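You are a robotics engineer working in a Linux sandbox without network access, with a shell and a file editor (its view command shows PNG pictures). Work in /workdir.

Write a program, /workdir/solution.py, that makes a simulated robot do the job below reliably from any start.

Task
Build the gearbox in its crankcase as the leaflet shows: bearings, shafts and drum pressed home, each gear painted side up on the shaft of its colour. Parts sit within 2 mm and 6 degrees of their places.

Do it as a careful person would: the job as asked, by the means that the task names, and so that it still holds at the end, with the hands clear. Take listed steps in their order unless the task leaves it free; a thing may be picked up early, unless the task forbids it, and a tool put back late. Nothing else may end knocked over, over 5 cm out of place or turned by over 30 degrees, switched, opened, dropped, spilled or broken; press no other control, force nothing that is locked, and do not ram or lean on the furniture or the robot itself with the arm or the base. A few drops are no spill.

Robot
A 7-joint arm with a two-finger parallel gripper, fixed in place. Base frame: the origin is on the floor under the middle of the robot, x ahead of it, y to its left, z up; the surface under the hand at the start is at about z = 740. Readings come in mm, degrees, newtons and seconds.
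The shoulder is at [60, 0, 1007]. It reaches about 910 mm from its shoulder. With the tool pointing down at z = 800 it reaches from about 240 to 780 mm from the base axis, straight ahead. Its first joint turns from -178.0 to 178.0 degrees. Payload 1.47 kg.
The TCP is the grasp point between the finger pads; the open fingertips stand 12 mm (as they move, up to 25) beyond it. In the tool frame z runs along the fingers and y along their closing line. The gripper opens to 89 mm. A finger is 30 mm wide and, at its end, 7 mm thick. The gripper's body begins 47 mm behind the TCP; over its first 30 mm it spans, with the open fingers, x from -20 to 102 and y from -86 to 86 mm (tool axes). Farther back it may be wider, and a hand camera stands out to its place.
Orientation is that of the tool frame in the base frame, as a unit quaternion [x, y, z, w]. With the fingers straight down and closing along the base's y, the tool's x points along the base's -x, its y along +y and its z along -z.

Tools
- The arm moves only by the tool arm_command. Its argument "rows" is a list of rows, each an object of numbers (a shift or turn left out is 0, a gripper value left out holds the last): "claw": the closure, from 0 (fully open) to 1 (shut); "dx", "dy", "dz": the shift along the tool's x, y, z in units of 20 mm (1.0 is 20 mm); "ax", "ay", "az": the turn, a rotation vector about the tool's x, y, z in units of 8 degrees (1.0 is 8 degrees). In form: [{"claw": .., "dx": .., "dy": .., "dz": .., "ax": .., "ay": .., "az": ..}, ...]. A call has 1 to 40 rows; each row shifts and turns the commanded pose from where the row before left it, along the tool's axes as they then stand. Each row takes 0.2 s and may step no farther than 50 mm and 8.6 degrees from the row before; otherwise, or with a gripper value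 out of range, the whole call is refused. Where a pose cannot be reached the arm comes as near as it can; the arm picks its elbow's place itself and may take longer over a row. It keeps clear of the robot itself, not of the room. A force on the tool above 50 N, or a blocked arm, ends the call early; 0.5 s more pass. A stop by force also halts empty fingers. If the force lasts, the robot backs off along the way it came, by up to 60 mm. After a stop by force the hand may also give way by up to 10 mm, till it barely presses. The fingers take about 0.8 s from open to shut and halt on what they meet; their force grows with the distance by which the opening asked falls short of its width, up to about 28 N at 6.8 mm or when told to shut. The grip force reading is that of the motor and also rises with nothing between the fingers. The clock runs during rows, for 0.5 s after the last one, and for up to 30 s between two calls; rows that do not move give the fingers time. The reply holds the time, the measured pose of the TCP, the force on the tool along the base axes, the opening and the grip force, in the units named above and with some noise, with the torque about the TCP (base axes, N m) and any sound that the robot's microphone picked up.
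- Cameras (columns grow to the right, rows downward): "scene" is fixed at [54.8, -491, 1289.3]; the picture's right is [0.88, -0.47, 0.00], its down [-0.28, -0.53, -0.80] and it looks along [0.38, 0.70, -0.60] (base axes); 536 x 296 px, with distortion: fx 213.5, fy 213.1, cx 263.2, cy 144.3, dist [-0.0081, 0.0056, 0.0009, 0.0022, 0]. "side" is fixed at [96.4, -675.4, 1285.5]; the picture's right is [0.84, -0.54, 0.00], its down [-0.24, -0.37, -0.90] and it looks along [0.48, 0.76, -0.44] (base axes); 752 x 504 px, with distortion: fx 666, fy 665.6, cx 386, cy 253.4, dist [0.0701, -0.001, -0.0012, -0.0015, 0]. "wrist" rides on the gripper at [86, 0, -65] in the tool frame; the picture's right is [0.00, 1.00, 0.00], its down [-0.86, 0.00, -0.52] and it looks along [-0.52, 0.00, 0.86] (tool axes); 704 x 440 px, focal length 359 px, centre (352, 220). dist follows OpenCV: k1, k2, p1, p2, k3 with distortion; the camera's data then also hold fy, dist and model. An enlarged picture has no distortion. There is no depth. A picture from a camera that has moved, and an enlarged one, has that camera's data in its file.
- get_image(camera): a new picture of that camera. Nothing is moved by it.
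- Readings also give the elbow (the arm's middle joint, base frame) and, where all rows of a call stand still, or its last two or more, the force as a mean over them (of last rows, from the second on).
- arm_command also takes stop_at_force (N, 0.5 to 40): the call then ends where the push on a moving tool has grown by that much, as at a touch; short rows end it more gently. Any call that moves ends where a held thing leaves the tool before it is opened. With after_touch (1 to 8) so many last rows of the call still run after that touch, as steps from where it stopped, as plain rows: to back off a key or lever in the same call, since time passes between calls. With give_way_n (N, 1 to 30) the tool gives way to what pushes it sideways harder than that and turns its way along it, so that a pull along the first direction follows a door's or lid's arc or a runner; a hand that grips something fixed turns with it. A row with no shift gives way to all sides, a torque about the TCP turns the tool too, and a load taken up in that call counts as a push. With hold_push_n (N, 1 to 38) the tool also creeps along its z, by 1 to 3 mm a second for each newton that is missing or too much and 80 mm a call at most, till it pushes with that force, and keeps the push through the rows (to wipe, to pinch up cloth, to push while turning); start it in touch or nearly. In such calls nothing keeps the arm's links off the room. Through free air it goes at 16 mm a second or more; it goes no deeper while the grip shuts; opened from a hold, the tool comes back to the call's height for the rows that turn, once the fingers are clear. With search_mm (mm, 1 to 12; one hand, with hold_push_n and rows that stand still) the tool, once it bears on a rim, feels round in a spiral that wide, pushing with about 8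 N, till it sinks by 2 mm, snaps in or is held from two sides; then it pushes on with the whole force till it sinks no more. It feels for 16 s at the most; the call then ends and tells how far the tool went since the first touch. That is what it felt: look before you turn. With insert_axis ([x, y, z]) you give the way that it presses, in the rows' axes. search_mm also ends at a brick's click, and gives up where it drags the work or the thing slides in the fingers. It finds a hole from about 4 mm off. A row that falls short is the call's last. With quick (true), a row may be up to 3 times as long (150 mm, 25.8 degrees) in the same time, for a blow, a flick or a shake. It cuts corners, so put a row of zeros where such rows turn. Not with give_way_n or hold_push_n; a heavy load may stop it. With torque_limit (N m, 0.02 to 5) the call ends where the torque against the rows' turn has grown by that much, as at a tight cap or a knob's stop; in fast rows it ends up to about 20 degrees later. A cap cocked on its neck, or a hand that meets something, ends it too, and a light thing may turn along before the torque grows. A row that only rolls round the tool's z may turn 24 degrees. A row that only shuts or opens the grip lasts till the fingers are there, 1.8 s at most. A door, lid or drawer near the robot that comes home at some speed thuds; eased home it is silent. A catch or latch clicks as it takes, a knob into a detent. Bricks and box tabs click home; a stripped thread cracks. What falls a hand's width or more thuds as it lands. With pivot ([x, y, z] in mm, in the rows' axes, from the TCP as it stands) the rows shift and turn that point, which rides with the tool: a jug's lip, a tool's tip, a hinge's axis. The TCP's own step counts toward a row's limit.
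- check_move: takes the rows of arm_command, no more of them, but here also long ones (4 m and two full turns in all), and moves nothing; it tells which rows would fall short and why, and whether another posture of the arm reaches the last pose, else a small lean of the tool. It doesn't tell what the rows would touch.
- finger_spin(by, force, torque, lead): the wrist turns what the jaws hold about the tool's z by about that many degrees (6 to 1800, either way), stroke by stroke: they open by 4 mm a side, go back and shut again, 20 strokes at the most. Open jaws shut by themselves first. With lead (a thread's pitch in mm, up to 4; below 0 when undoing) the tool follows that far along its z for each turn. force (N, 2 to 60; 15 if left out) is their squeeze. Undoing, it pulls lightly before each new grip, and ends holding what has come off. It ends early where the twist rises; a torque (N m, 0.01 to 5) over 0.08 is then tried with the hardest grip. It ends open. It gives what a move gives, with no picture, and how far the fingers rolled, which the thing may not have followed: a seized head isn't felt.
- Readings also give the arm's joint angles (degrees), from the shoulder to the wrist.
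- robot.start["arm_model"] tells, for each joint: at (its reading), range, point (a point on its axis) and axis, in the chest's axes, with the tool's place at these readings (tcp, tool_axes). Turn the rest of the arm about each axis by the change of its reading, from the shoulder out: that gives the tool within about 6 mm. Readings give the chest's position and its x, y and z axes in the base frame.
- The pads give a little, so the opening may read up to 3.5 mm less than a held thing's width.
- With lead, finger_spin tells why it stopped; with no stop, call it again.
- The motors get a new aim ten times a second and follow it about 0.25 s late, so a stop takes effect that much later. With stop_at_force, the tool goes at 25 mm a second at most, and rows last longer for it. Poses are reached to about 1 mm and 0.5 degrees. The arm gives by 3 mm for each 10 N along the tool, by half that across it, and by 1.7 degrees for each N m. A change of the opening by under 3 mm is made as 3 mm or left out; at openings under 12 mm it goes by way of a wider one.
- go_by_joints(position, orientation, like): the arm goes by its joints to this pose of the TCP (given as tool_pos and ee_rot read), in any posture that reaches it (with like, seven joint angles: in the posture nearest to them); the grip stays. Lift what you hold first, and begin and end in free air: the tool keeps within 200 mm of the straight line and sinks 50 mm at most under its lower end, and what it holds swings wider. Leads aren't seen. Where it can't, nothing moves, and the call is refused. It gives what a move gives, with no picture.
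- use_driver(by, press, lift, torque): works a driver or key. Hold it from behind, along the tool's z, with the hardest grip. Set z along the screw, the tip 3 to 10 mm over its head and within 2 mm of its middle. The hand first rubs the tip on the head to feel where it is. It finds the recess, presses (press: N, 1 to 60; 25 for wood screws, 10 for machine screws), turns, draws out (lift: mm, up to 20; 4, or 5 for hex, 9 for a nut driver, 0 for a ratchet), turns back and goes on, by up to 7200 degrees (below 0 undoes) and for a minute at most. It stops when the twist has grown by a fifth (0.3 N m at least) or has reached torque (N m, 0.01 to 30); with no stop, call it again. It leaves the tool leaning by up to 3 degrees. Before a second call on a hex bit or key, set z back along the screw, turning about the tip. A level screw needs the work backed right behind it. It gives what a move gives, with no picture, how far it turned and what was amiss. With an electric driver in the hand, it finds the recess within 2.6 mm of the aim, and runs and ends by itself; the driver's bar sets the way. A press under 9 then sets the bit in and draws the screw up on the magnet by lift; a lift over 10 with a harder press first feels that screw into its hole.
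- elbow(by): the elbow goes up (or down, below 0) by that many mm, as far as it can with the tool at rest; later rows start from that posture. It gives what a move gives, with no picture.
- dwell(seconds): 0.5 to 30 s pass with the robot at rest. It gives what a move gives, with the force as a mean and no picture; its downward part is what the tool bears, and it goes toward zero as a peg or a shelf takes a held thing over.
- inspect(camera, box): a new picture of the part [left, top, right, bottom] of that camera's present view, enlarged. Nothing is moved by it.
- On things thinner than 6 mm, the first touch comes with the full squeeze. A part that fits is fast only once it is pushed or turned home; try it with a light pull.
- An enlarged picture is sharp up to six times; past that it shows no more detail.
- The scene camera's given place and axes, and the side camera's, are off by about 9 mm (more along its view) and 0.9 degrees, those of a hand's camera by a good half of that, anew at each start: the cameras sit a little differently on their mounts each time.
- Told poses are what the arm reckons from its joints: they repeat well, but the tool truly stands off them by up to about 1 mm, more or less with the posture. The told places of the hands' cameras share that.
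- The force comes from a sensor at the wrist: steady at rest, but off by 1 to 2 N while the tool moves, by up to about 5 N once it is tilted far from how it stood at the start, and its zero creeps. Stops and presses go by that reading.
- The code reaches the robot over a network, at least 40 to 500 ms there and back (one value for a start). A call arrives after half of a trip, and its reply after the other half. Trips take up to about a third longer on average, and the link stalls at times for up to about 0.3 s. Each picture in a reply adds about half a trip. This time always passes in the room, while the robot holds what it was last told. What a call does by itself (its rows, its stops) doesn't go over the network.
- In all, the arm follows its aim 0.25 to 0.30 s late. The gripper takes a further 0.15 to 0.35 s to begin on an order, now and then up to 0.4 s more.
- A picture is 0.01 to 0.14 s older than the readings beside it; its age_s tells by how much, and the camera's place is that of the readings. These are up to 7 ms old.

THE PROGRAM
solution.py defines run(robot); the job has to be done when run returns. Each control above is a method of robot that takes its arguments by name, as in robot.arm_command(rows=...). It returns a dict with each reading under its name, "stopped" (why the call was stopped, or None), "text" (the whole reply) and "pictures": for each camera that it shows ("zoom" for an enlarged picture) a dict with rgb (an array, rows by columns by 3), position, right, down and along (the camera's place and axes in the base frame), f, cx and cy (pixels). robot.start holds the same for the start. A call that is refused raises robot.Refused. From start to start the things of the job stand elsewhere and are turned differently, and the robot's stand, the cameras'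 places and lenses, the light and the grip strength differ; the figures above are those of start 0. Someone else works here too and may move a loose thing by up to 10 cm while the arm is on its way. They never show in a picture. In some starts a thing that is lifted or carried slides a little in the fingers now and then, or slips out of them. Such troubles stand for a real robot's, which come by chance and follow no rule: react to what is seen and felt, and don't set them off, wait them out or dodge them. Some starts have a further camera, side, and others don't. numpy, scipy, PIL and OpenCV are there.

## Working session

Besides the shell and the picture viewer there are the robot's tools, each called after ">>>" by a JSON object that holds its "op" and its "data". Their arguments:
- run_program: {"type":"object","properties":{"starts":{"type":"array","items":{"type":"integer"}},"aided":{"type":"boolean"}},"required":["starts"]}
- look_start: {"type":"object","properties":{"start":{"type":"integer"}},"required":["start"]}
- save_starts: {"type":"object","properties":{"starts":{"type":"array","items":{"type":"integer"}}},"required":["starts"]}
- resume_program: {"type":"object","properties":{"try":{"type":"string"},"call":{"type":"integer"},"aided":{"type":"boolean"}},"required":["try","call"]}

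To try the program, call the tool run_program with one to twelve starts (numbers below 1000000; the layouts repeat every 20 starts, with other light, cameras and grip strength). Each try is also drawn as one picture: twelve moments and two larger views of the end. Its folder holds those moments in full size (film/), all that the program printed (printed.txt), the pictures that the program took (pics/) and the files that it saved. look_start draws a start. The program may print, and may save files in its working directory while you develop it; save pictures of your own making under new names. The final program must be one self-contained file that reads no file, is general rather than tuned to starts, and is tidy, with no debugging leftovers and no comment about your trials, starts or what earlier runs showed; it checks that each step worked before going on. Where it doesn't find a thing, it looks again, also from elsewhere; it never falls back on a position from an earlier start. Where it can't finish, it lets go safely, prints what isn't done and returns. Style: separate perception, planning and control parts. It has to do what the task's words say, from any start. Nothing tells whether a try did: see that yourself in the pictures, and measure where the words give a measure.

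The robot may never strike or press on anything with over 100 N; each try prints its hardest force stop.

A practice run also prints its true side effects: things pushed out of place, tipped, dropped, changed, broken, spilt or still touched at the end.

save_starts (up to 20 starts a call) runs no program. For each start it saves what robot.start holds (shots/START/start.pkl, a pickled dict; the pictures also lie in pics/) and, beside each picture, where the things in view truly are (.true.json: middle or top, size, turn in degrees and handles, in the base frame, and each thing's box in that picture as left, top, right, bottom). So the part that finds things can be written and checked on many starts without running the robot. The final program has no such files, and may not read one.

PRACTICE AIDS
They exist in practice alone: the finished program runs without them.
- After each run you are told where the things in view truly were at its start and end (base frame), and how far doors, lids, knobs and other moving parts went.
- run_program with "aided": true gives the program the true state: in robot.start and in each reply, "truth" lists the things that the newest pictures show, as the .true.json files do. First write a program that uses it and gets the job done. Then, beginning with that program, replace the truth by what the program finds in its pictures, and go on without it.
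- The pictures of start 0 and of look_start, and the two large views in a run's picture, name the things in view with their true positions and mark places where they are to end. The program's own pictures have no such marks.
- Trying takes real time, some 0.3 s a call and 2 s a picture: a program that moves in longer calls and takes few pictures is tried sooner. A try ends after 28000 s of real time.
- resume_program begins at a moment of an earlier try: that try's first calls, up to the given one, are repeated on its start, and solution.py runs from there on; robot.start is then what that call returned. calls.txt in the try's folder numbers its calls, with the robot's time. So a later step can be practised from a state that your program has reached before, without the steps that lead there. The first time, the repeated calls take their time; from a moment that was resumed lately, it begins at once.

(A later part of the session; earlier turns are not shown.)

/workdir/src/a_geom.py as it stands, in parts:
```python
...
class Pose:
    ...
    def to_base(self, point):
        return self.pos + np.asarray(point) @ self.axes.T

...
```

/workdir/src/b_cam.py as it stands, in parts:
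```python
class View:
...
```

```bash
cd /workdir && ls && cat build.sh && for f in src/*.py dev.py e7.py; do echo "=== $f"; cat $f; done
```

```text
__pycache__
base.py
build.sh
cal1.py
dev.py
e1.py
e2.py
e3.py
e4.py
e5.py
e6.py
e7.py
geo.py
pics
runs
short.sh
shots
solution.py
src
start0
tmp
#!/bin/bash
cd /workdir; cat src/*.py "$@" > solution.py; python3 -m py_compile solution.py
=== src/a_geom.py
import math
import numpy as np
import cv2
from scipy.optimize import least_squares
from scipy.spatial.transform import Rotation

UP = np.array([0.0, 0.0, 1.0])
FINGERS_DOWN = np.diag([-1.0, 1.0, -1.0])
FULL_OPENING = 89.0
TIP_REACH = ([0, 18, 27, 36, 44, 53, 71, 89], [25.3, 25.3, 25.1, 24.6, 23.7, 22.6, 18.5, 12.3])


def tip_reach(opening):
    return float(np.interp(opening, *TIP_REACH))


def turn(rotvec_degrees):
    return Rotation.from_rotvec(rotvec_degrees, degrees=True).as_matrix()


def tool_axes(yaw, pitch=0.0, roll=0.0):
    return Rotation.from_euler("ZYX", [yaw, -pitch, roll], degrees=True).as_matrix() @ FINGERS_DOWN


def bearing_of(point):
    return math.degrees(math.atan2(point[1], point[0] - 60.0))


class Pose:
    def __init__(self, pos, yaw, pitch=0.0, roll=0.0):
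        self.pos = np.array(pos, float)
        self.angles = np.array([yaw, pitch, roll], float)
        self.axes = tool_axes(yaw, pitch, roll)

    @classmethod
    def from_axes(cls, pos, axes, near_yaw):
        yaw, pitch, roll = Rotation.from_matrix(axes @ FINGERS_DOWN).as_euler("ZYX", degrees=True)
        return cls(pos, near_yaw + (yaw - near_yaw + 180) % 360 - 180, -pitch, roll)

    def at(self, pos):
        return Pose(pos, *self.angles)

    def shifted(self, shift):
        return self.at(self.pos + shift)

    def raised(self, height):
        return self.at(self.pos + height * UP)

    def at_height(self, z):
        return self.at([self.pos[0], self.pos[1], z])

    def towards(self, other, share):
        return Pose(self.pos + share * (other.pos - self.pos), *(self.angles + share * (other.angles - self.angles)))

    def to_base(self, point):
        return self.pos + np.asarray(point) @ self.axes.T

    def to_tool(self, point):
        return (np.asarray(point) - self.pos) @ self.axes
=== src/b_cam.py


class View:
    def __init__(self, position, axes, f, cx, cy, rgb=None, hand=None):
        self.position, self.axes, self.f, self.centre = position, axes, f, np.array([cx, cy])
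        self.rgb, self.hand, self._channels = rgb, hand, {}

    def project(self, points):
        local = (np.asarray(points, float) - self.position) @ self.axes
        return self.centre + self.f * local[..., :2] / np.maximum(local[..., 2:], 1e-6)

    def depth(self, point):
        return float((np.asarray(point, float) - self.position) @ self.axes[:, 2])

    def rays(self, pixels):
        flat = (np.asarray(pixels, float) - self.centre) / self.f
        return np.concatenate([flat, np.ones(flat.shape[:-1] + (1,))], -1) @ self.axes.T

    def on_plane(self, pixels, origin, normal=UP):
        rays = self.rays(pixels)
        return self.position + rays * (((origin - self.position) @ normal) / (rays @ normal))[..., None]

    def channel(self, name):
        if name not in self._channels:
            weights = {"red": (1, -2, 1), "yellow": (0, 1, -1), "blue": (-1, 0, 1), "grey": (0.3, 0.4, 0.3)}[name]
            self._channels[name] = cv2.GaussianBlur(self.rgb.astype(np.float32) @ np.float32(weights), (0, 0), 0.8)
        return self._channels[name]

    def sample(self, name, points):
        pixels = (self.project(points) - 0.5).astype(np.float32)
        return cv2.remap(self.channel(name), pixels[..., 0], pixels[..., 1], cv2.INTER_LINEAR, borderValue=float("nan"))


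class HandCamera:
    PLACE = np.array([86.4, 0.0, -65.1])
    AXES = turn([0, -31.15, 0]) @ turn([0, 0, 90])

    def __init__(self, robot, arm):
        self.robot, self.arm = robot, arm
        first = robot.start["pictures"]["wrist"]
        self.lens = (first["f"], first["cx"], first["cy"])
        self.size = np.array(first["rgb"].shape[1::-1])
        self.place, self.axes = self.PLACE.copy(), self.AXES.copy()
        self.gaps = []

    def view_from(self, pose):
        return View(pose.to_base(self.place), pose.axes @ self.axes, *self.lens, hand=pose)

    def _view(self, picture):
        axes = np.stack([picture[k] for k in ("right", "down", "along")], 1)
        axes = Rotation.from_matrix(axes).as_matrix() @ self.AXES.T
        pos = picture["position"] - axes @ self.PLACE
        self.gaps.append(pos - self.arm.pose.pos)
        hand = Pose.from_axes(pos - np.median(self.gaps, 0), axes, self.arm.pose.angles[0])
        return View(hand.to_base(self.place), axes @ self.axes, picture["f"], picture["cx"], picture["cy"], picture["rgb"], hand)

    def wide(self):
        return self._view(self.robot.get_image(camera="wrist")["pictures"]["wrist"])

    def zoom(self, point, radius):
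        view = self.view_from(self.arm.pose)
        half = self.size / 2 * np.clip(radius * view.f / max(view.depth(point), 1.0) / (self.size[1] / 2), 1 / 6, 0.98)
        middle = np.clip(view.project(point), half, self.size - half)
        box = [int(round(v)) for v in (*(middle - half), *(middle + half))]
        return self._view(self.robot.inspect(camera="wrist", box=box)["pictures"]["zoom"])

    def pose_to_see(self, point, distance, yaw, pitch, row=0.4):
        pose = Pose([0, 0, 0], yaw, pitch)
        view = self.view_from(pose)
        ray = view.rays(self.size * [0.5, row])
        return pose.at(point - distance * ray / np.linalg.norm(ray) - view.position)

    def calibrate(self, sightings, points, height):
        names = list(points)

        def misses(x):
            out = []
            for view, name, pixel in sightings:
                trial = View(view.hand.to_base(self.PLACE + x[:3]), view.hand.axes @ turn(x[3:6]) @ self.AXES, view.f, *view.centre)
                point = x[6 + 3 * names.index(name):][:3]
                out += list((trial.project(point) - pixel) * trial.depth(point) / view.f)
            return np.r_[out, x[8::3] - height, x[:3] * 0.01, x[3:6] * 0.1]

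        fit = least_squares(misses, np.r_[np.zeros(6), np.ravel([points[n] for n in names])], loss="soft_l1", f_scale=0.3)
        self.place, self.axes = self.PLACE + fit.x[:3], turn(fit.x[3:6]) @ self.AXES
        return dict(zip(names, fit.x[6:].reshape(-1, 3))), float(np.sqrt(np.mean(fit.fun[:-6] ** 2)))


def plane_axes(normal):
    first = np.cross([0.0, 1.0, 0.0] if abs(normal[1]) < 0.9 else [1.0, 0.0, 0.0], normal)
    first /= np.linalg.norm(first)
    return first, np.cross(normal, first)


def find_ring(view, colour, rings, centre, normal, reach, step=0.4):
    inner, outer = rings
    e1, e2 = plane_axes(normal)
    n, m = int((reach + outer + 3) / step), int((outer + 3) / step)
    span = np.arange(-n, n + 1) * step
    plane = np.nan_to_num(view.sample(colour, centre + span[:, None, None] * e1 + span[None, :, None] * e2))
    r = np.hypot(*np.mgrid[-m:m + 1, -m:m + 1]) * step
    paint = ((r >= inner) & (r <= outer)).astype(np.float32)
    bare = (((r < inner - 0.5) & (r > inner - 4)) if inner else (r > outer + 0.7) & (r < outer + 3)).astype(np.float32)
    score = cv2.filter2D(plane, -1, paint / paint.sum() - bare / bare.sum())[m:-m, m:-m]
    i, j = np.unravel_index(np.argmax(score), score.shape)
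    return centre + span[i + m] * e1 + span[j + m] * e2, float(score[i, j])


def fit_circles(view, colour, circles, centre, normal, free):
    angles = np.linspace(0, 2 * np.pi, 72, endpoint=False)
    centre, normal = np.array(centre, float), np.array(normal, float)
    for window in (1.2, 0.8, 0.5):
        e1, e2 = plane_axes(normal)
        spokes = np.cos(angles)[:, None] * e1 + np.sin(angles)[:, None] * e2
        offsets = np.arange(-window, window + 0.01, 0.05)
        edges = []
        for radius, drop, sign in circles:
            points = centre - drop * normal + spokes[:, None] * (radius + offsets)[None, :, None]
            slope = np.nan_to_num(sign * np.gradient(view.sample(colour, points), 0.05, axis=1))
            slope = cv2.GaussianBlur(slope, (9, 1), 2.0)
            best = slope.argmax(1)
            strength = slope.max(1)
            good = (best > 0) & (best < len(offsets) - 1) & (strength > max(25.0, 0.3 * np.percentile(strength, 80)))
            edges.append(view.project(points[np.arange(len(angles)), best][good]))
        if sum(map(len, edges)) < 24:
            return None

        def unpack(x):
            if free == "plane":
                return centre + x[0] * e1 + x[1] * e2, normal
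            tilted = normal + (x[3] * e1 + x[4] * e2 if free == "pose" else 0)
            return centre + x[:3], tilted / np.linalg.norm(tilted)

        def misses(x):
            c, n = unpack(x)
            return np.concatenate([np.linalg.norm(view.on_plane(e, c - drop * n, n) - (c - drop * n), axis=1) - radius
                                   for e, (radius, drop, _) in zip(edges, circles)])

        fit = least_squares(misses, np.zeros({"plane": 2, "place": 3, "pose": 5}[free]), loss="cauchy", f_scale=0.1)
        centre, normal = unpack(fit.x)
    return centre, normal, float(np.sum(np.abs(fit.fun) < 0.2) / (len(angles) * len(circles))), float(np.median(np.abs(fit.fun)))


def find_dots(view, height):
    found = {}
    for colour in ("red", "yellow", "blue"):
        plane = view.channel(colour)
        base = float(np.median(plane))
        count, labels, stats, middles = cv2.connectedComponentsWithStats((plane > base + 40).astype(np.uint8))
        found[colour] = []
        for k in range(1, count):
            x, y, w, h, area = stats[k]
            if area < 12 or x == 0 or y == 0 or x + w == plane.shape[1] or y + h == plane.shape[0]:
                continue
            rows, cols = np.nonzero(labels == k)
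            flat = view.on_plane(np.stack([cols, rows], 1) + 0.5, height * UP)[:, :2]
            spread = 2 * np.sqrt(np.linalg.eigvalsh(np.cov(flat.T)))
            if 3 < spread[0] and spread[1] < 6.5 and spread[1] < 1.35 * spread[0]:
                found[colour].append(middles[k] + 0.5)
    return found
=== src/c_arm.py


class Arm:
    def __init__(self, robot):
        self.robot, self.claw = robot, 0.0
        self._read(robot.start, 180.0)
        self.aim = self.pose

    def _read(self, reply, near_yaw):
        self.reply = reply
        self.pose = Pose.from_axes(reply["tool_pos"], Rotation.from_quat(reply["ee_rot"]).as_matrix(), near_yaw)
        self.force = np.array(reply["ft_force"], float)
        self.opening, self.grip = reply["grip_width"], reply["grasp_force"]

    def _row(self, start, end):
        shift = start.to_tool(end.pos) / 20.0
        spin = Rotation.from_matrix(start.axes.T @ end.axes).as_rotvec(degrees=True) / 8.0
        return dict(zip(("claw", "dx", "dy", "dz", "ax", "ay", "az"), map(float, (self.claw, *shift, *spin))))

    def _send(self, path, **options):
        rows = [self._row(a, b) for a, b in zip([self.aim] + path, path)]
        self._read(self.robot.arm_command(rows=rows, **options), path[-1].angles[0])
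        self.aim = path[-1]
        return self.reply["stopped"]

    def move(self, *poses, step=35.0, rest=1):
        path = []
        for start, end in zip((self.aim,) + poses, poses):
            rows = max(np.linalg.norm(end.pos - start.pos) / step, np.abs(end.angles - start.angles).sum() / 8.0)
            count = max(1, math.ceil(rows))
            path += [start.towards(end, (k + 1) / count) for k in range(count)]
        path += [path[-1]] * rest
        for first in range(0, len(path), 40):
            if self._send(path[first:first + 40]) or np.linalg.norm(self.pose.pos - self.aim.pos) > 4:
                self.aim = self.pose
                return False
        self.aim = self.aim.towards(self.pose, 0.2)
        return True

    def feel(self, shift, force, step=1.5):
        start, length = self.aim, np.linalg.norm(shift)
        count = int(np.clip(math.ceil(length / step), 1, 40))
        stopped = self._send([start.shifted(shift * (k + 1) / count) for k in range(count)], stop_at_force=force)
        if stopped:
            self.aim = start.shifted(shift * ((self.pose.pos - start.pos) @ shift) / length ** 2)
        return bool(stopped)

    def rest(self, rows=2, **options):
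        return self._send([self.aim] * rows, **options)

    def open_to(self, opening):
        self.claw = float(np.clip(1 - opening / FULL_OPENING, 0, 1))
        self.rest(3)

    def jump(self, pose, like):
        self._read(self.robot.go_by_joints(position=pose.pos.tolist(), orientation=Rotation.from_matrix(pose.axes).as_quat().tolist(), like=like), pose.angles[0])
        self.aim = pose
=== dev.py


# ---- dev harness
import pickle as _pk
_LOG=open('log.txt','w'); _VIEWS=[]
def log(*a):
    print(*[np.round(x,2).tolist() if isinstance(x,np.ndarray) else (round(x,2) if isinstance(x,float) else x) for x in a],file=_LOG,flush=True)
class Rec:
    def __init__(s,r): s._r=r; s.start=r.start; s.Refused=r.Refused; s.n=0
    def __getattr__(s,k):
        def f(**kw):
            s.n+=1; r=getattr(s._r,k)(**kw); s.last=r
            o={a:b for a,b in kw.items() if a not in('rows','camera')}
            if 'rows' in kw: o['n']=len(kw['rows'])
            if 'tool_pos' in r:
                p=Pose.from_axes(r['tool_pos'],Rotation.from_quat(r['ee_rot']).as_matrix(),180)
                extra=[l for l in r['text'].split('\n') if not l.startswith(('time_s','tool_pos','ee_rot','ft_force','moment','grip_w','grasp_f','joint','elbow','chest','stopped in row'))]
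                log('  #%d'%s.n,r['time_s'],k[:3],o,r['tool_pos'],np.round(p.angles,1).tolist(),'F',r['ft_force'],'M',r['moment'],'w',r['grip_width'],r['grasp_force'],(r['stopped'] or '')[:48],*extra)
            else: log('  #%d'%s.n,k,o)
            return r
        return f
def keep(tag,v):
    _VIEWS.append(tag); _pk.dump(dict(tag=tag,position=v.position,axes=v.axes,f=v.f,centre=v.centre,rgb=v.rgb,hand=(v.hand.pos,v.hand.angles)),open('v%03d_%s.pkl'%(len(_VIEWS),tag),'wb')); return v
=== e7.py
import json
def run(robot):
    robot=Rec(robot); arm=Arm(robot); cam=HandCamera(robot,arm); T={}
    def tr(r):
        for t in r.get('truth',[]): T[(t['name'],tuple(t['centre']))]=t
    tr(robot.start)
    def sp(az): return Pose([60+540*math.cos(math.radians(az)),540*math.sin(math.radians(az)),1020],az+90,-15)
    azs=[-38,-20,-2,16,34,52]
    arm.jump(Pose([480,0,1020],90),[0,0,0,110,0,70,90])
    for az in azs:
        arm.move(sp(az),rest=2); keep('survey',cam.wide()); tr(robot.last)
        view=cam.view_from(arm.pose)
        for (n,c),t in list(T.items()):
            a=bearing_of(c); b=bearing_of(view.position)+5
            if n!='leaflet' and (-9<a-b<=9 or (az==52 and a>b) or (az==-38 and a<b)):
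                keep('id_'+n.replace(' ','-'),cam.zoom(np.array([c[0],c[1],t['foot_top_z'][1]]),42))
    mid=np.array([603,35,785.]); S=[]; pts={'red':[603,-5,785],'yellow':[603,37,785],'blue':[603,75,785]}
    arm.claw=0.9
    arm.move(Pose([635,56,900],90),Pose([635,56,826],90)); arm.feel(-14*UP,3,.7); arm.rest(3); floor=arm.pose.pos[2]-25.3-6.5; log('floor',floor)
    arm.claw=0
    arm.move(Pose([635,56,880],90))
    for yaw,d in [(180,(-30,0,125)),(270,(50,0,115)),(270,(-70,-20,190)),(90,(-80,10,130)),(90,(60,10,200)),(90,(30,10,105))]:
        arm.move(Pose(mid+d,yaw),rest=4); v=keep('cal',cam.zoom(mid,62)); D=find_dots(v,785); tr(robot.last)
        for c in pts:
            px=v.project(pts[c]); cand=sorted(D[c],key=lambda p:np.linalg.norm(p-px))
            if cand: S.append((v,c,cand[0]))
    P,rms=cam.calibrate(S,pts,floor); log('cal',len(S),rms,cam.place,Rotation.from_matrix(cam.axes@cam.AXES.T).as_rotvec(degrees=True),*P.values(),np.array(cam.gaps[-6:]))
    arm.move(Pose([680,-100,930],60,4),Pose([735,-295,860],-5,12),rest=3); keep('drum',cam.zoom(np.array([740,-295,812.]),28)); keep('drumw',cam.wide())
    _pk.dump(dict(truth=list(T.values()),place=cam.place,axes=cam.axes,floor=floor,P=P),open('meta.pkl','wb'))
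```

```bash
cd /workdir && cat e6.py; for d in runs/008_start*; do echo $d; grep -v '^ *[0-9]* *\(arm_command\|inspect\|get_image\|dwell\|go_by\)' $d/log.txt | grep -i 'floor\|cal' | cut -c1-330; done
```

```text
def calib(arm,cam):
    arm.jump(Pose([480,0,980],90),[0,0,0,110,0,70,90])
    mid=np.array([604,35,785.]); S=[]; pts={'red':[604,-5,785],'yellow':[604,37,785],'blue':[604,75,785]}
    arm.claw=0.9
    arm.move(Pose([635,56,860],90),Pose([635,56,826],90)); arm.feel(-14*UP,3,.7); arm.rest(3); floor=arm.pose.pos[2]-25.3-6.5; log('floor',floor)
    arm.claw=0
    arm.move(Pose([635,56,860],90))
    for yaw,z in [(270,890),(270,980),(180,890),(180,980),(90,980),(90,890)]:
        arm.move(Pose([604,35,z],yaw),rest=4); v=keep('cal',cam.zoom(mid,62)); D=find_dots(v,785)
        for c in pts:
            px=v.project(pts[c]); cand=sorted(D[c],key=lambda p:np.linalg.norm(p-px))
            if cand: S.append((v,c,cand[0]))
    P,rms=cam.calibrate(S,pts,floor); log('cal',len(S),rms,cam.place,Rotation.from_matrix(cam.axes@cam.AXES.T).as_rotvec(degrees=True),*P.values(),np.array(cam.gaps)); 
    arm.move(Pose([635,40,880],90),rest=4); v=keep('dots',cam.zoom(mid,58)); D=find_dots(v,floor)
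    for c in pts:
        px=v.project(P[c]); P[c]=v.on_plane(min(D[c],key=lambda p:np.linalg.norm(p-px)),floor*UP)
    log('local',*P.values())
    return P
RING={'bearing':('red',9.0,12.6),'yellow':('yellow',9.25,11.7),'blue':('blue',7.7,10.25),'red':('red',6.72,9.22),'main':('blue',0,4.5),'counter':('yellow',0,5.3),'spindle':('red',0,4.6)}
def see(cam,tag,kind,top,reach,normal=UP,rad=None):
    col,a,b=RING[kind]; v=keep(tag+'_'+kind,cam.zoom(top,rad or b+reach)); c,s=find_ring(v,col,(a,b),top,normal,reach)
    circ=[(b,0,-1)]+([(a,0,1)] if a else [])
    out={}
    for fr in ('plane','place','pose'):
        r=fit_circles(v,col,circ,c,normal,fr); out[fr]=r
        if r: log('   ',tag,kind,fr,r[0],v.hand.to_tool(r[0]),r[1],*r[2:])
    return v,out
def push(arm,limit=44):
    out=np.array([*(arm.aim.pos[:2]-[60,0]),0]); out/=np.linalg.norm(out)
    for i in range(12):
        d=-4*UP-2*out+0.3*np.array([*arm.force[:2],0])
        arm._send([arm.aim.shifted(d*k/3) for k in (1,2,3,3)])
        if 'snap' in arm.reply['text'] or arm.force[2]>limit-5: break
def run(robot):
    robot=Rec(robot); arm=Arm(robot); cam=HandCamera(robot,arm)
    P=calib(arm,cam); floor=P['yellow'][2]; table=floor-45
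    seats={c:P[c]+[32.4,0,0] for c in P}; seats['drum']=P['yellow']+[40.5,84,0]
    def carry(target,held,pitch,z=900):
        p=Pose([0,0,0],90,pitch); h=p.at(target-p.to_base(held)); arm.move(arm.aim.at_height(z),h.at_height(z)); return h
    for k,(xy,dot) in enumerate([((452,-139),'blue'),((686,-114),'yellow')]):
        top=np.array([*xy,table+10]); yaw=90 if k==0 else 30
        g=Pose([*xy,table+4+tip_reach(32)],yaw)
        arm.claw=1-50/89; arm.move(arm.aim.at_height(880),g.at_height(880),g.raised(45),rest=3)
        c=see(cam,'pre','bearing',top,12)[1]['plane'][0]
        g=g.at([*c[:2],g.pos[2]]); arm.move(g.raised(14)); arm.feel(g.pos-arm.aim.pos,6,3); arm.open_to(0)
        held=arm.pose.to_tool(c); log('held',held); seat=seats[dot]
        home=carry(seat+10*UP,held,0,860); arm.move(home.raised(12),rest=3); see(cam,'hand','bearing',arm.pose.to_base(held),5)
        arm.feel(-12*UP,6,1); arm.rest(3)
        arm.open_to(44); arm.move(home.raised(15)); 
        arm.open_to(8); arm.move(Pose(seat+(10+25.3+5)*UP,90)); arm.feel(-8*UP,4,1)
        if k==0: 
            arm.rest(30,hold_push_n=30); arm.aim=arm.pose
        else: push(arm)
        arm.move(home.raised(30)); arm.open_to(50); arm.move(home.raised(30)); see(cam,'pressed','bearing',seat+10*UP,5); log('seat',seat)
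    def shaft(kind,y,length,depth,yaw,pitch,seat,w):
        top=np.array([740,y,table+4.5+length]); p=Pose([0,0,0],yaw,pitch); g=p.at(top-depth*UP-p.to_base([0,0,25.3]))
        arm.claw=1-(w+22)/89; arm.move(arm.aim.at_height(930),g.shifted([-40,0,0]).at_height(930),g.raised(depth+12),rest=3)
        if kind!='drum': c=see(cam,'pre',kind,top,8)[1]['plane'][0]
        else: c=top+shift; keep('pre_drum',cam.zoom(top,30))
        g=g.shifted(c-top); arm.move(g.raised(depth+4)); arm.feel(g.pos-arm.aim.pos,6,4); arm.open_to(0)
        held=arm.pose.to_tool(c); log('held',held); arm.feel(14*UP,15,2); arm.move(arm.aim.shifted([-50,0,40]))
        home=carry(seat+length*UP,held,pitch,floor+105+length-held[2]*-1 if kind in('counter',) else 930 if kind=='main' else 960)
        arm.move(home.raised(16),rest=3)
        if kind!='drum': see(cam,'hand',kind,arm.pose.to_base(held),5)
        keep('foot_'+kind,cam.zoom(seat+12*UP,25)); keep('whole_'+kind,cam.wide()); log('home',home.pos)
        arm.feel(-17*UP,6,1); arm.rest(3); push(arm); arm.move(arm.pose,rest=2); arm.open_to(w+14); arm.move(home.raised(depth+12),rest=3)
        if kind!='drum': return see(cam,'placed',kind,seat+length*UP,5)[1]['plane'][0],c-top
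    tops={}
    tops['blue'],_=shaft('main',-140,97.3,28,90,0,seats['blue']+0.5*UP,12)
    tops['yellow'],_=shaft('counter',-190,85.5,20,20,4,seats['yellow']+0.5*UP,13)
    def gear(col,xy,dia,level,yaw=90,pitch=0):
        top=np.array([*xy,table+12]); p=Pose([0,0,0],yaw,pitch); g=p.at(np.array([*xy,table+2+15*math.sin(math.radians(pitch))])-p.to_base([0,0,tip_reach(dia)]))
        arm.claw=1-(dia+16)/89; arm.move(arm.aim.at_height(940),g.at_height(940).shifted([-30,0,0]),g.raised(45),rest=3)
        c=see(cam,'pre',col,top,10,rad=dia/2+4)[1]['plane'][0]
        g=g.shifted(c-top); arm.move(g.raised(14)); arm.feel(g.pos-arm.aim.pos,6,3); arm.open_to(0)
        held=arm.pose.to_tool(c); log('held',held); arm.move(arm.aim.raised(20),arm.aim.shifted([-40,-20,80]))
        home=carry(tops[col]+12*UP,held,pitch,940); arm.move(home.raised(6),rest=3); see(cam,'hand',col,arm.pose.to_base(held),5)
        goal=floor+11+12*level; log('goal z',home.pos[2]-(tops[col][2]-goal))
        arm.feel((goal-tops[col][2]-8)*UP,6,3); arm.rest(3); keep('down_'+col,cam.wide())
        arm.open_to(dia+10); arm.move(home.raised(10),rest=3); see(cam,'placed',col,np.array([*tops[col][:2],goal+12]),4,rad=30)
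    gear('yellow',(729,323),55,0,60,9)
    gear('yellow',(517,132),48,1); gear('yellow',(585,210),42,2); gear('yellow',(510,366),36,3)
    gear('blue',(609,-93),27,1); gear('blue',(538,280),33,2); gear('blue',(532,-48),39,3)
    tops['red'],shift=shaft('spindle',-240,67.7,25,0,6,seats['red']+0.5*UP,12)
    gear('red',(676,-320),30,0,10,0)
    shaft('drum',-295,75.5,12,-5,10,seats['drum']+.5*UP,14)
    arm.move(arm.aim.at_height(960),Pose([560,-40,920],90,30)); keep('end',cam.zoom(seats['yellow']+40*UP,80))
runs/008_start21
floor 785.3
cal 18 0.08 [83.08, -1.0, -52.93] [-0.38, 0.05, -0.64] [601.91, -4.8, 785.27] [601.9, 37.91, 785.31] [601.96, 75.36, 785.33] [[0.65, 1.56, 0.27], [0.61, 0.88, 0.15], [0.72, 1.11, 0.03], [0.59, 1.19, 0.49], [0.58, 1.3, 0.11], [0.6, 1.51, 0.31]]
runs/008_start22
floor 784.6
cal 15 0.14 [81.51, 2.2, -57.35] [-0.14, 0.29, -0.1] [601.24, -4.61, 784.6] [600.82, 38.29, 784.58] [601.2, 75.82, 784.62] [[-1.05, -1.15, 0.03], [-0.83, -1.1, 0.44], [-0.91, -1.33, 0.17], [-0.81, -1.11, 0.36], [-1.17, -0.79, -0.01], [-0.57, -1.21, 0.26]]
runs/008_start23
floor 785.2
cal 18 0.07 [86.45, -3.2, -61.74] [-0.33, 0.21, 0.14] [602.5, -5.7, 785.22] [602.53, 37.05, 785.2] [602.63, 74.52, 785.19] [[0.01, 1.38, 0.09], [0.01, 1.2, 0.13], [0.12, 1.2, -0.07], [0.12, 1.46, 0.08], [0.26, 1.55, 0.17], [0.01, 1.46, -0.13]]
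runs/008_start24
floor 785.3
cal 18 0.07 [87.63, -0.95, -62.22] [0.21, -0.11, 0.39] [602.65, -4.36, 785.26] [602.52, 38.35, 785.3] [602.53, 75.77, 785.34] [[-0.81, -0.8, -0.08], [-0.57, -0.58, 0.01], [-0.25, -0.72, -0.05], [-0.71, -0.54, -0.19], [-0.78, -0.6, 0.07], [-0.92, -0.73, 0.23]]
runs/008_start25
floor 785.5
cal 18 0.08 [89.25, 1.98, -52.52] [0.01, -0.86, 0.05] [601.96, -4.72, 785.49] [601.88, 38.03, 785.49] [601.88, 75.5, 785.52] [[1.29, 0.27, 0.52], [1.27, 0.65, 0.47], [1.26, 0.65, 0.16], [1.48, 0.95, 0.2], [1.28, 0.44, 0.38], [1.57, 0.95, 0.5]]
runs/008_start26
floor 785.9
cal 18 0.05 [80.89, 0.71, -56.3] [-0.05, -0.47, 0.23] [602.5, -5.29, 785.88] [602.45, 37.44, 785.91] [602.49, 74.9, 785.91] [[0.09, 1.33, 0.31], [0.06, 1.42, 0.27], [0.08, 1.23, -0.04], [0.04, 1.58, 0.14], [-0.14, 1.61, 0.49], [-0.23, 1.69, -0.11]]
runs/008_start27
floor 785.3
cal 18 0.08 [87.82, 2.55, -55.77] [0.32, 0.68, -0.05] [601.94, -5.68, 785.35] [602.08, 37.01, 785.3] [602.26, 74.43, 785.25] [[-0.64, 1.0, 0.22], [-0.49, 1.12, 0.37], [-0.38, 1.73, 0.56], [-0.81, 1.13, -0.02], [-0.75, 1.32, 0.16], [-0.54, 1.02, 0.07]]
runs/008_start28
floor 785.3
cal 18 0.11 [90.12, 2.61, -67.24] [0.25, -0.32, 0.03] [602.02, -5.95, 785.38] [602.0, 36.96, 785.29] [602.13, 74.54, 785.23] [[-1.14, -1.03, -0.01], [-1.03, -0.87, 0.26], [-1.15, -0.83, 0.44], [-1.45, -0.53, -0.33], [-1.42, -0.58, -0.03], [-1.2, -0.87, -0.12]]
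runs/008_start29
floor 785.8
cal 18 0.13 [87.9, -0.04, -65.84] [-0.31, -0.54, 0.03] [602.45, -5.35, 785.83] [602.47, 37.45, 785.79] [602.56, 75.02, 785.78] [[0.75, 0.65, -0.03], [1.06, 0.31, -0.08], [0.83, 0.51, -0.08], [0.49, 0.45, 0.0], [0.36, 0.62, -0.34], [1.0, 0.66, 0.01]]
runs/008_start33
floor 785.0
cal 18 0.09 [91.54, 2.73, -72.53] [1.03, -0.07, -0.47] [601.61, -5.08, 785.01] [601.56, 37.69, 784.99] [601.61, 75.2, 785.0] [[0.37, -0.99, 0.1], [0.2, -1.03, -0.26], [0.3, -1.03, 0.05], [0.2, -0.62, -0.22], [0.29, -0.82, -0.12], [0.32, -1.0, 0.1]]
runs/008_start35
floor 785.4
cal 18 0.13 [90.49, -5.62, -61.94] [0.1, 0.44, -0.06] [601.97, -5.69, 785.43] [601.96, 37.09, 785.4] [602.03, 74.62, 785.37] [[-1.14, -0.45, 0.46], [-1.04, -0.45, 0.1], [-1.25, -0.37, 0.22], [-1.24, 0.01, -0.09], [-1.49, -0.08, 0.02], [-1.28, 0.0, 0.1]]
runs/008_start38
floor 785.2
cal 18 0.11 [82.35, 3.0, -57.9] [-0.31, 0.11, -0.09] [602.48, -4.97, 785.2] [602.39, 37.79, 785.2] [602.37, 75.28, 785.2] [[-1.1, -0.43, 0.03], [-0.98, -0.56, -0.12], [-0.78, -0.58, 0.01], [-1.12, -0.57, 0.13], [-1.11, -0.5, -0.2], [-0.84, -0.5, 0.2]]
```

```bash
cd /workdir
cat > off.py <<'E'
import glob,pickle,os,sys
for f in sorted(glob.glob('/workdir/src/*.py')): exec(compile(open(f).read(),f,'exec'))
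from PIL import Image
def load(f,meta=None):
    d=pickle.load(open(f,'rb')); h=Pose(d['hand'][0],*d['hand'][1])
    if meta: return View(h.to_base(meta['place']),h.axes@meta['axes'],d['f'],*d['centre'],d['rgb'],h)
    return View(d['position'],d['axes'],d['f'],*d['centre'],d['rgb'],h)
def tile(ims,cols,name,scale=1):
    h=max(i.shape[0] for i in ims); w=max(i.shape[1] for i in ims); rows=-(-len(ims)//cols)
    o=np.zeros((rows*h,cols*w,3),np.uint8)
    for k,i in enumerate(ims):
        if i.ndim==2: i=np.dstack([i]*3)
        o[k//cols*h:k//cols*h+i.shape[0],k%cols*w:k%cols*w+i.shape[1]]=i
    if scale!=1: o=cv2.resize(o,None,fx=scale,fy=scale,interpolation=cv2.INTER_AREA)
    Image.fromarray(o).save('/workdir/tmp/'+name+'.png')
E
python3 - <<'E'
exec(open('/workdir/off.py').read())
d='runs/008_start21'
V=[load(f) for f in sorted(glob.glob(d+'/v*_survey.pkl'))]
tile([v.rgb for v in V],2,'a')
m=pickle.load(open(d+'/meta.pkl','rb'))
for t in m['truth']: print({k:v for k,v in t.items() if k not in('box',)})
E
```

```text
{'name': 'biggest yellow-ringed gear', 'centre': [690.0, 370.0, 746.0], 'size': [55.0, 55.0, 12.0], 'yaw': -70.0, 'tilt': 0, 'foot_top_z': [740.0, 752.0]}
{'name': 'big yellow-ringed gear', 'centre': [538.0, 172.0, 746.0], 'size': [48.0, 48.0, 12.0], 'yaw': -69.0, 'tilt': 0, 'foot_top_z': [740.0, 752.0]}
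{'name': 'small yellow-ringed gear', 'centre': [681.0, 265.0, 746.0], 'size': [42.0, 42.0, 12.0], 'yaw': -81.0, 'tilt': 0, 'foot_top_z': [740.0, 752.0]}
{'name': 'smallest yellow-ringed gear', 'centre': [571.0, 387.0, 746.0], 'size': [36.0, 36.0, 12.0], 'yaw': -97.0, 'tilt': 0, 'foot_top_z': [740.0, 752.0]}
{'name': 'small blue-ringed gear', 'centre': [636.0, -168.0, 746.0], 'size': [27.0, 27.0, 12.0], 'yaw': -77.0, 'tilt': 0, 'foot_top_z': [740.0, 752.0]}
{'name': 'medium blue-ringed gear', 'centre': [528.0, 327.0, 746.0], 'size': [33.0, 33.0, 12.0], 'yaw': -110.0, 'tilt': 0, 'foot_top_z': [740.0, 752.0]}
{'name': 'big blue-ringed gear', 'centre': [656.0, -99.0, 746.0], 'size': [39.0, 39.0, 12.0], 'yaw': -108.0, 'tilt': 0, 'foot_top_z': [740.0, 752.0]}
{'name': 'red-ringed gear', 'centre': [526.0, -192.0, 746.0], 'size': [30.0, 30.0, 12.0], 'yaw': -105.0, 'tilt': 0, 'foot_top_z': [740.0, 752.0]}
{'name': 'gearbox bearing', 'centre': [526.0, -116.0, 745.0], 'size': [32.0, 32.0, 10.0], 'yaw': -59.0, 'tilt': 0, 'foot_top_z': [740.0, 750.0]}
{'name': 'gearbox bearing', 'centre': [605.0, -233.0, 745.0], 'size': [32.0, 32.0, 10.0], 'yaw': -97.0, 'tilt': 0, 'foot_top_z': [740.0, 750.0]}
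{'name': 'mainshaft', 'centre': [740.0, -140.0, 793.0], 'size': [19.0, 19.0, 97.0], 'yaw': -90.0, 'tilt': 0, 'foot_top_z': [744.0, 842.0]}
{'name': 'countershaft', 'centre': [740.0, -190.0, 787.0], 'size': [20.0, 20.0, 85.0], 'yaw': -90.0, 'tilt': 0, 'foot_top_z': [744.0, 830.0]}
{'name': 'kick-start spindle', 'centre': [740.0, -240.0, 778.0], 'size': [20.0, 20.0, 68.0], 'yaw': -90.0, 'tilt': 0, 'foot_top_z': [744.0, 812.0]}
{'name': 'shift drum', 'centre': [740.0, -295.0, 782.0], 'size': [34.0, 33.0, 76.0], 'yaw': -90.0, 'tilt': 0, 'foot_top_z': [744.0, 820.0]}
{'name': 'leaflet', 'centre': [911.0, 53.0, 873.0], 'size': [420.0, 193.0, 265.0], 'yaw': -83.0, 'tilt': 0, 'foot_top_z': [740.0, 1005.0]}
```

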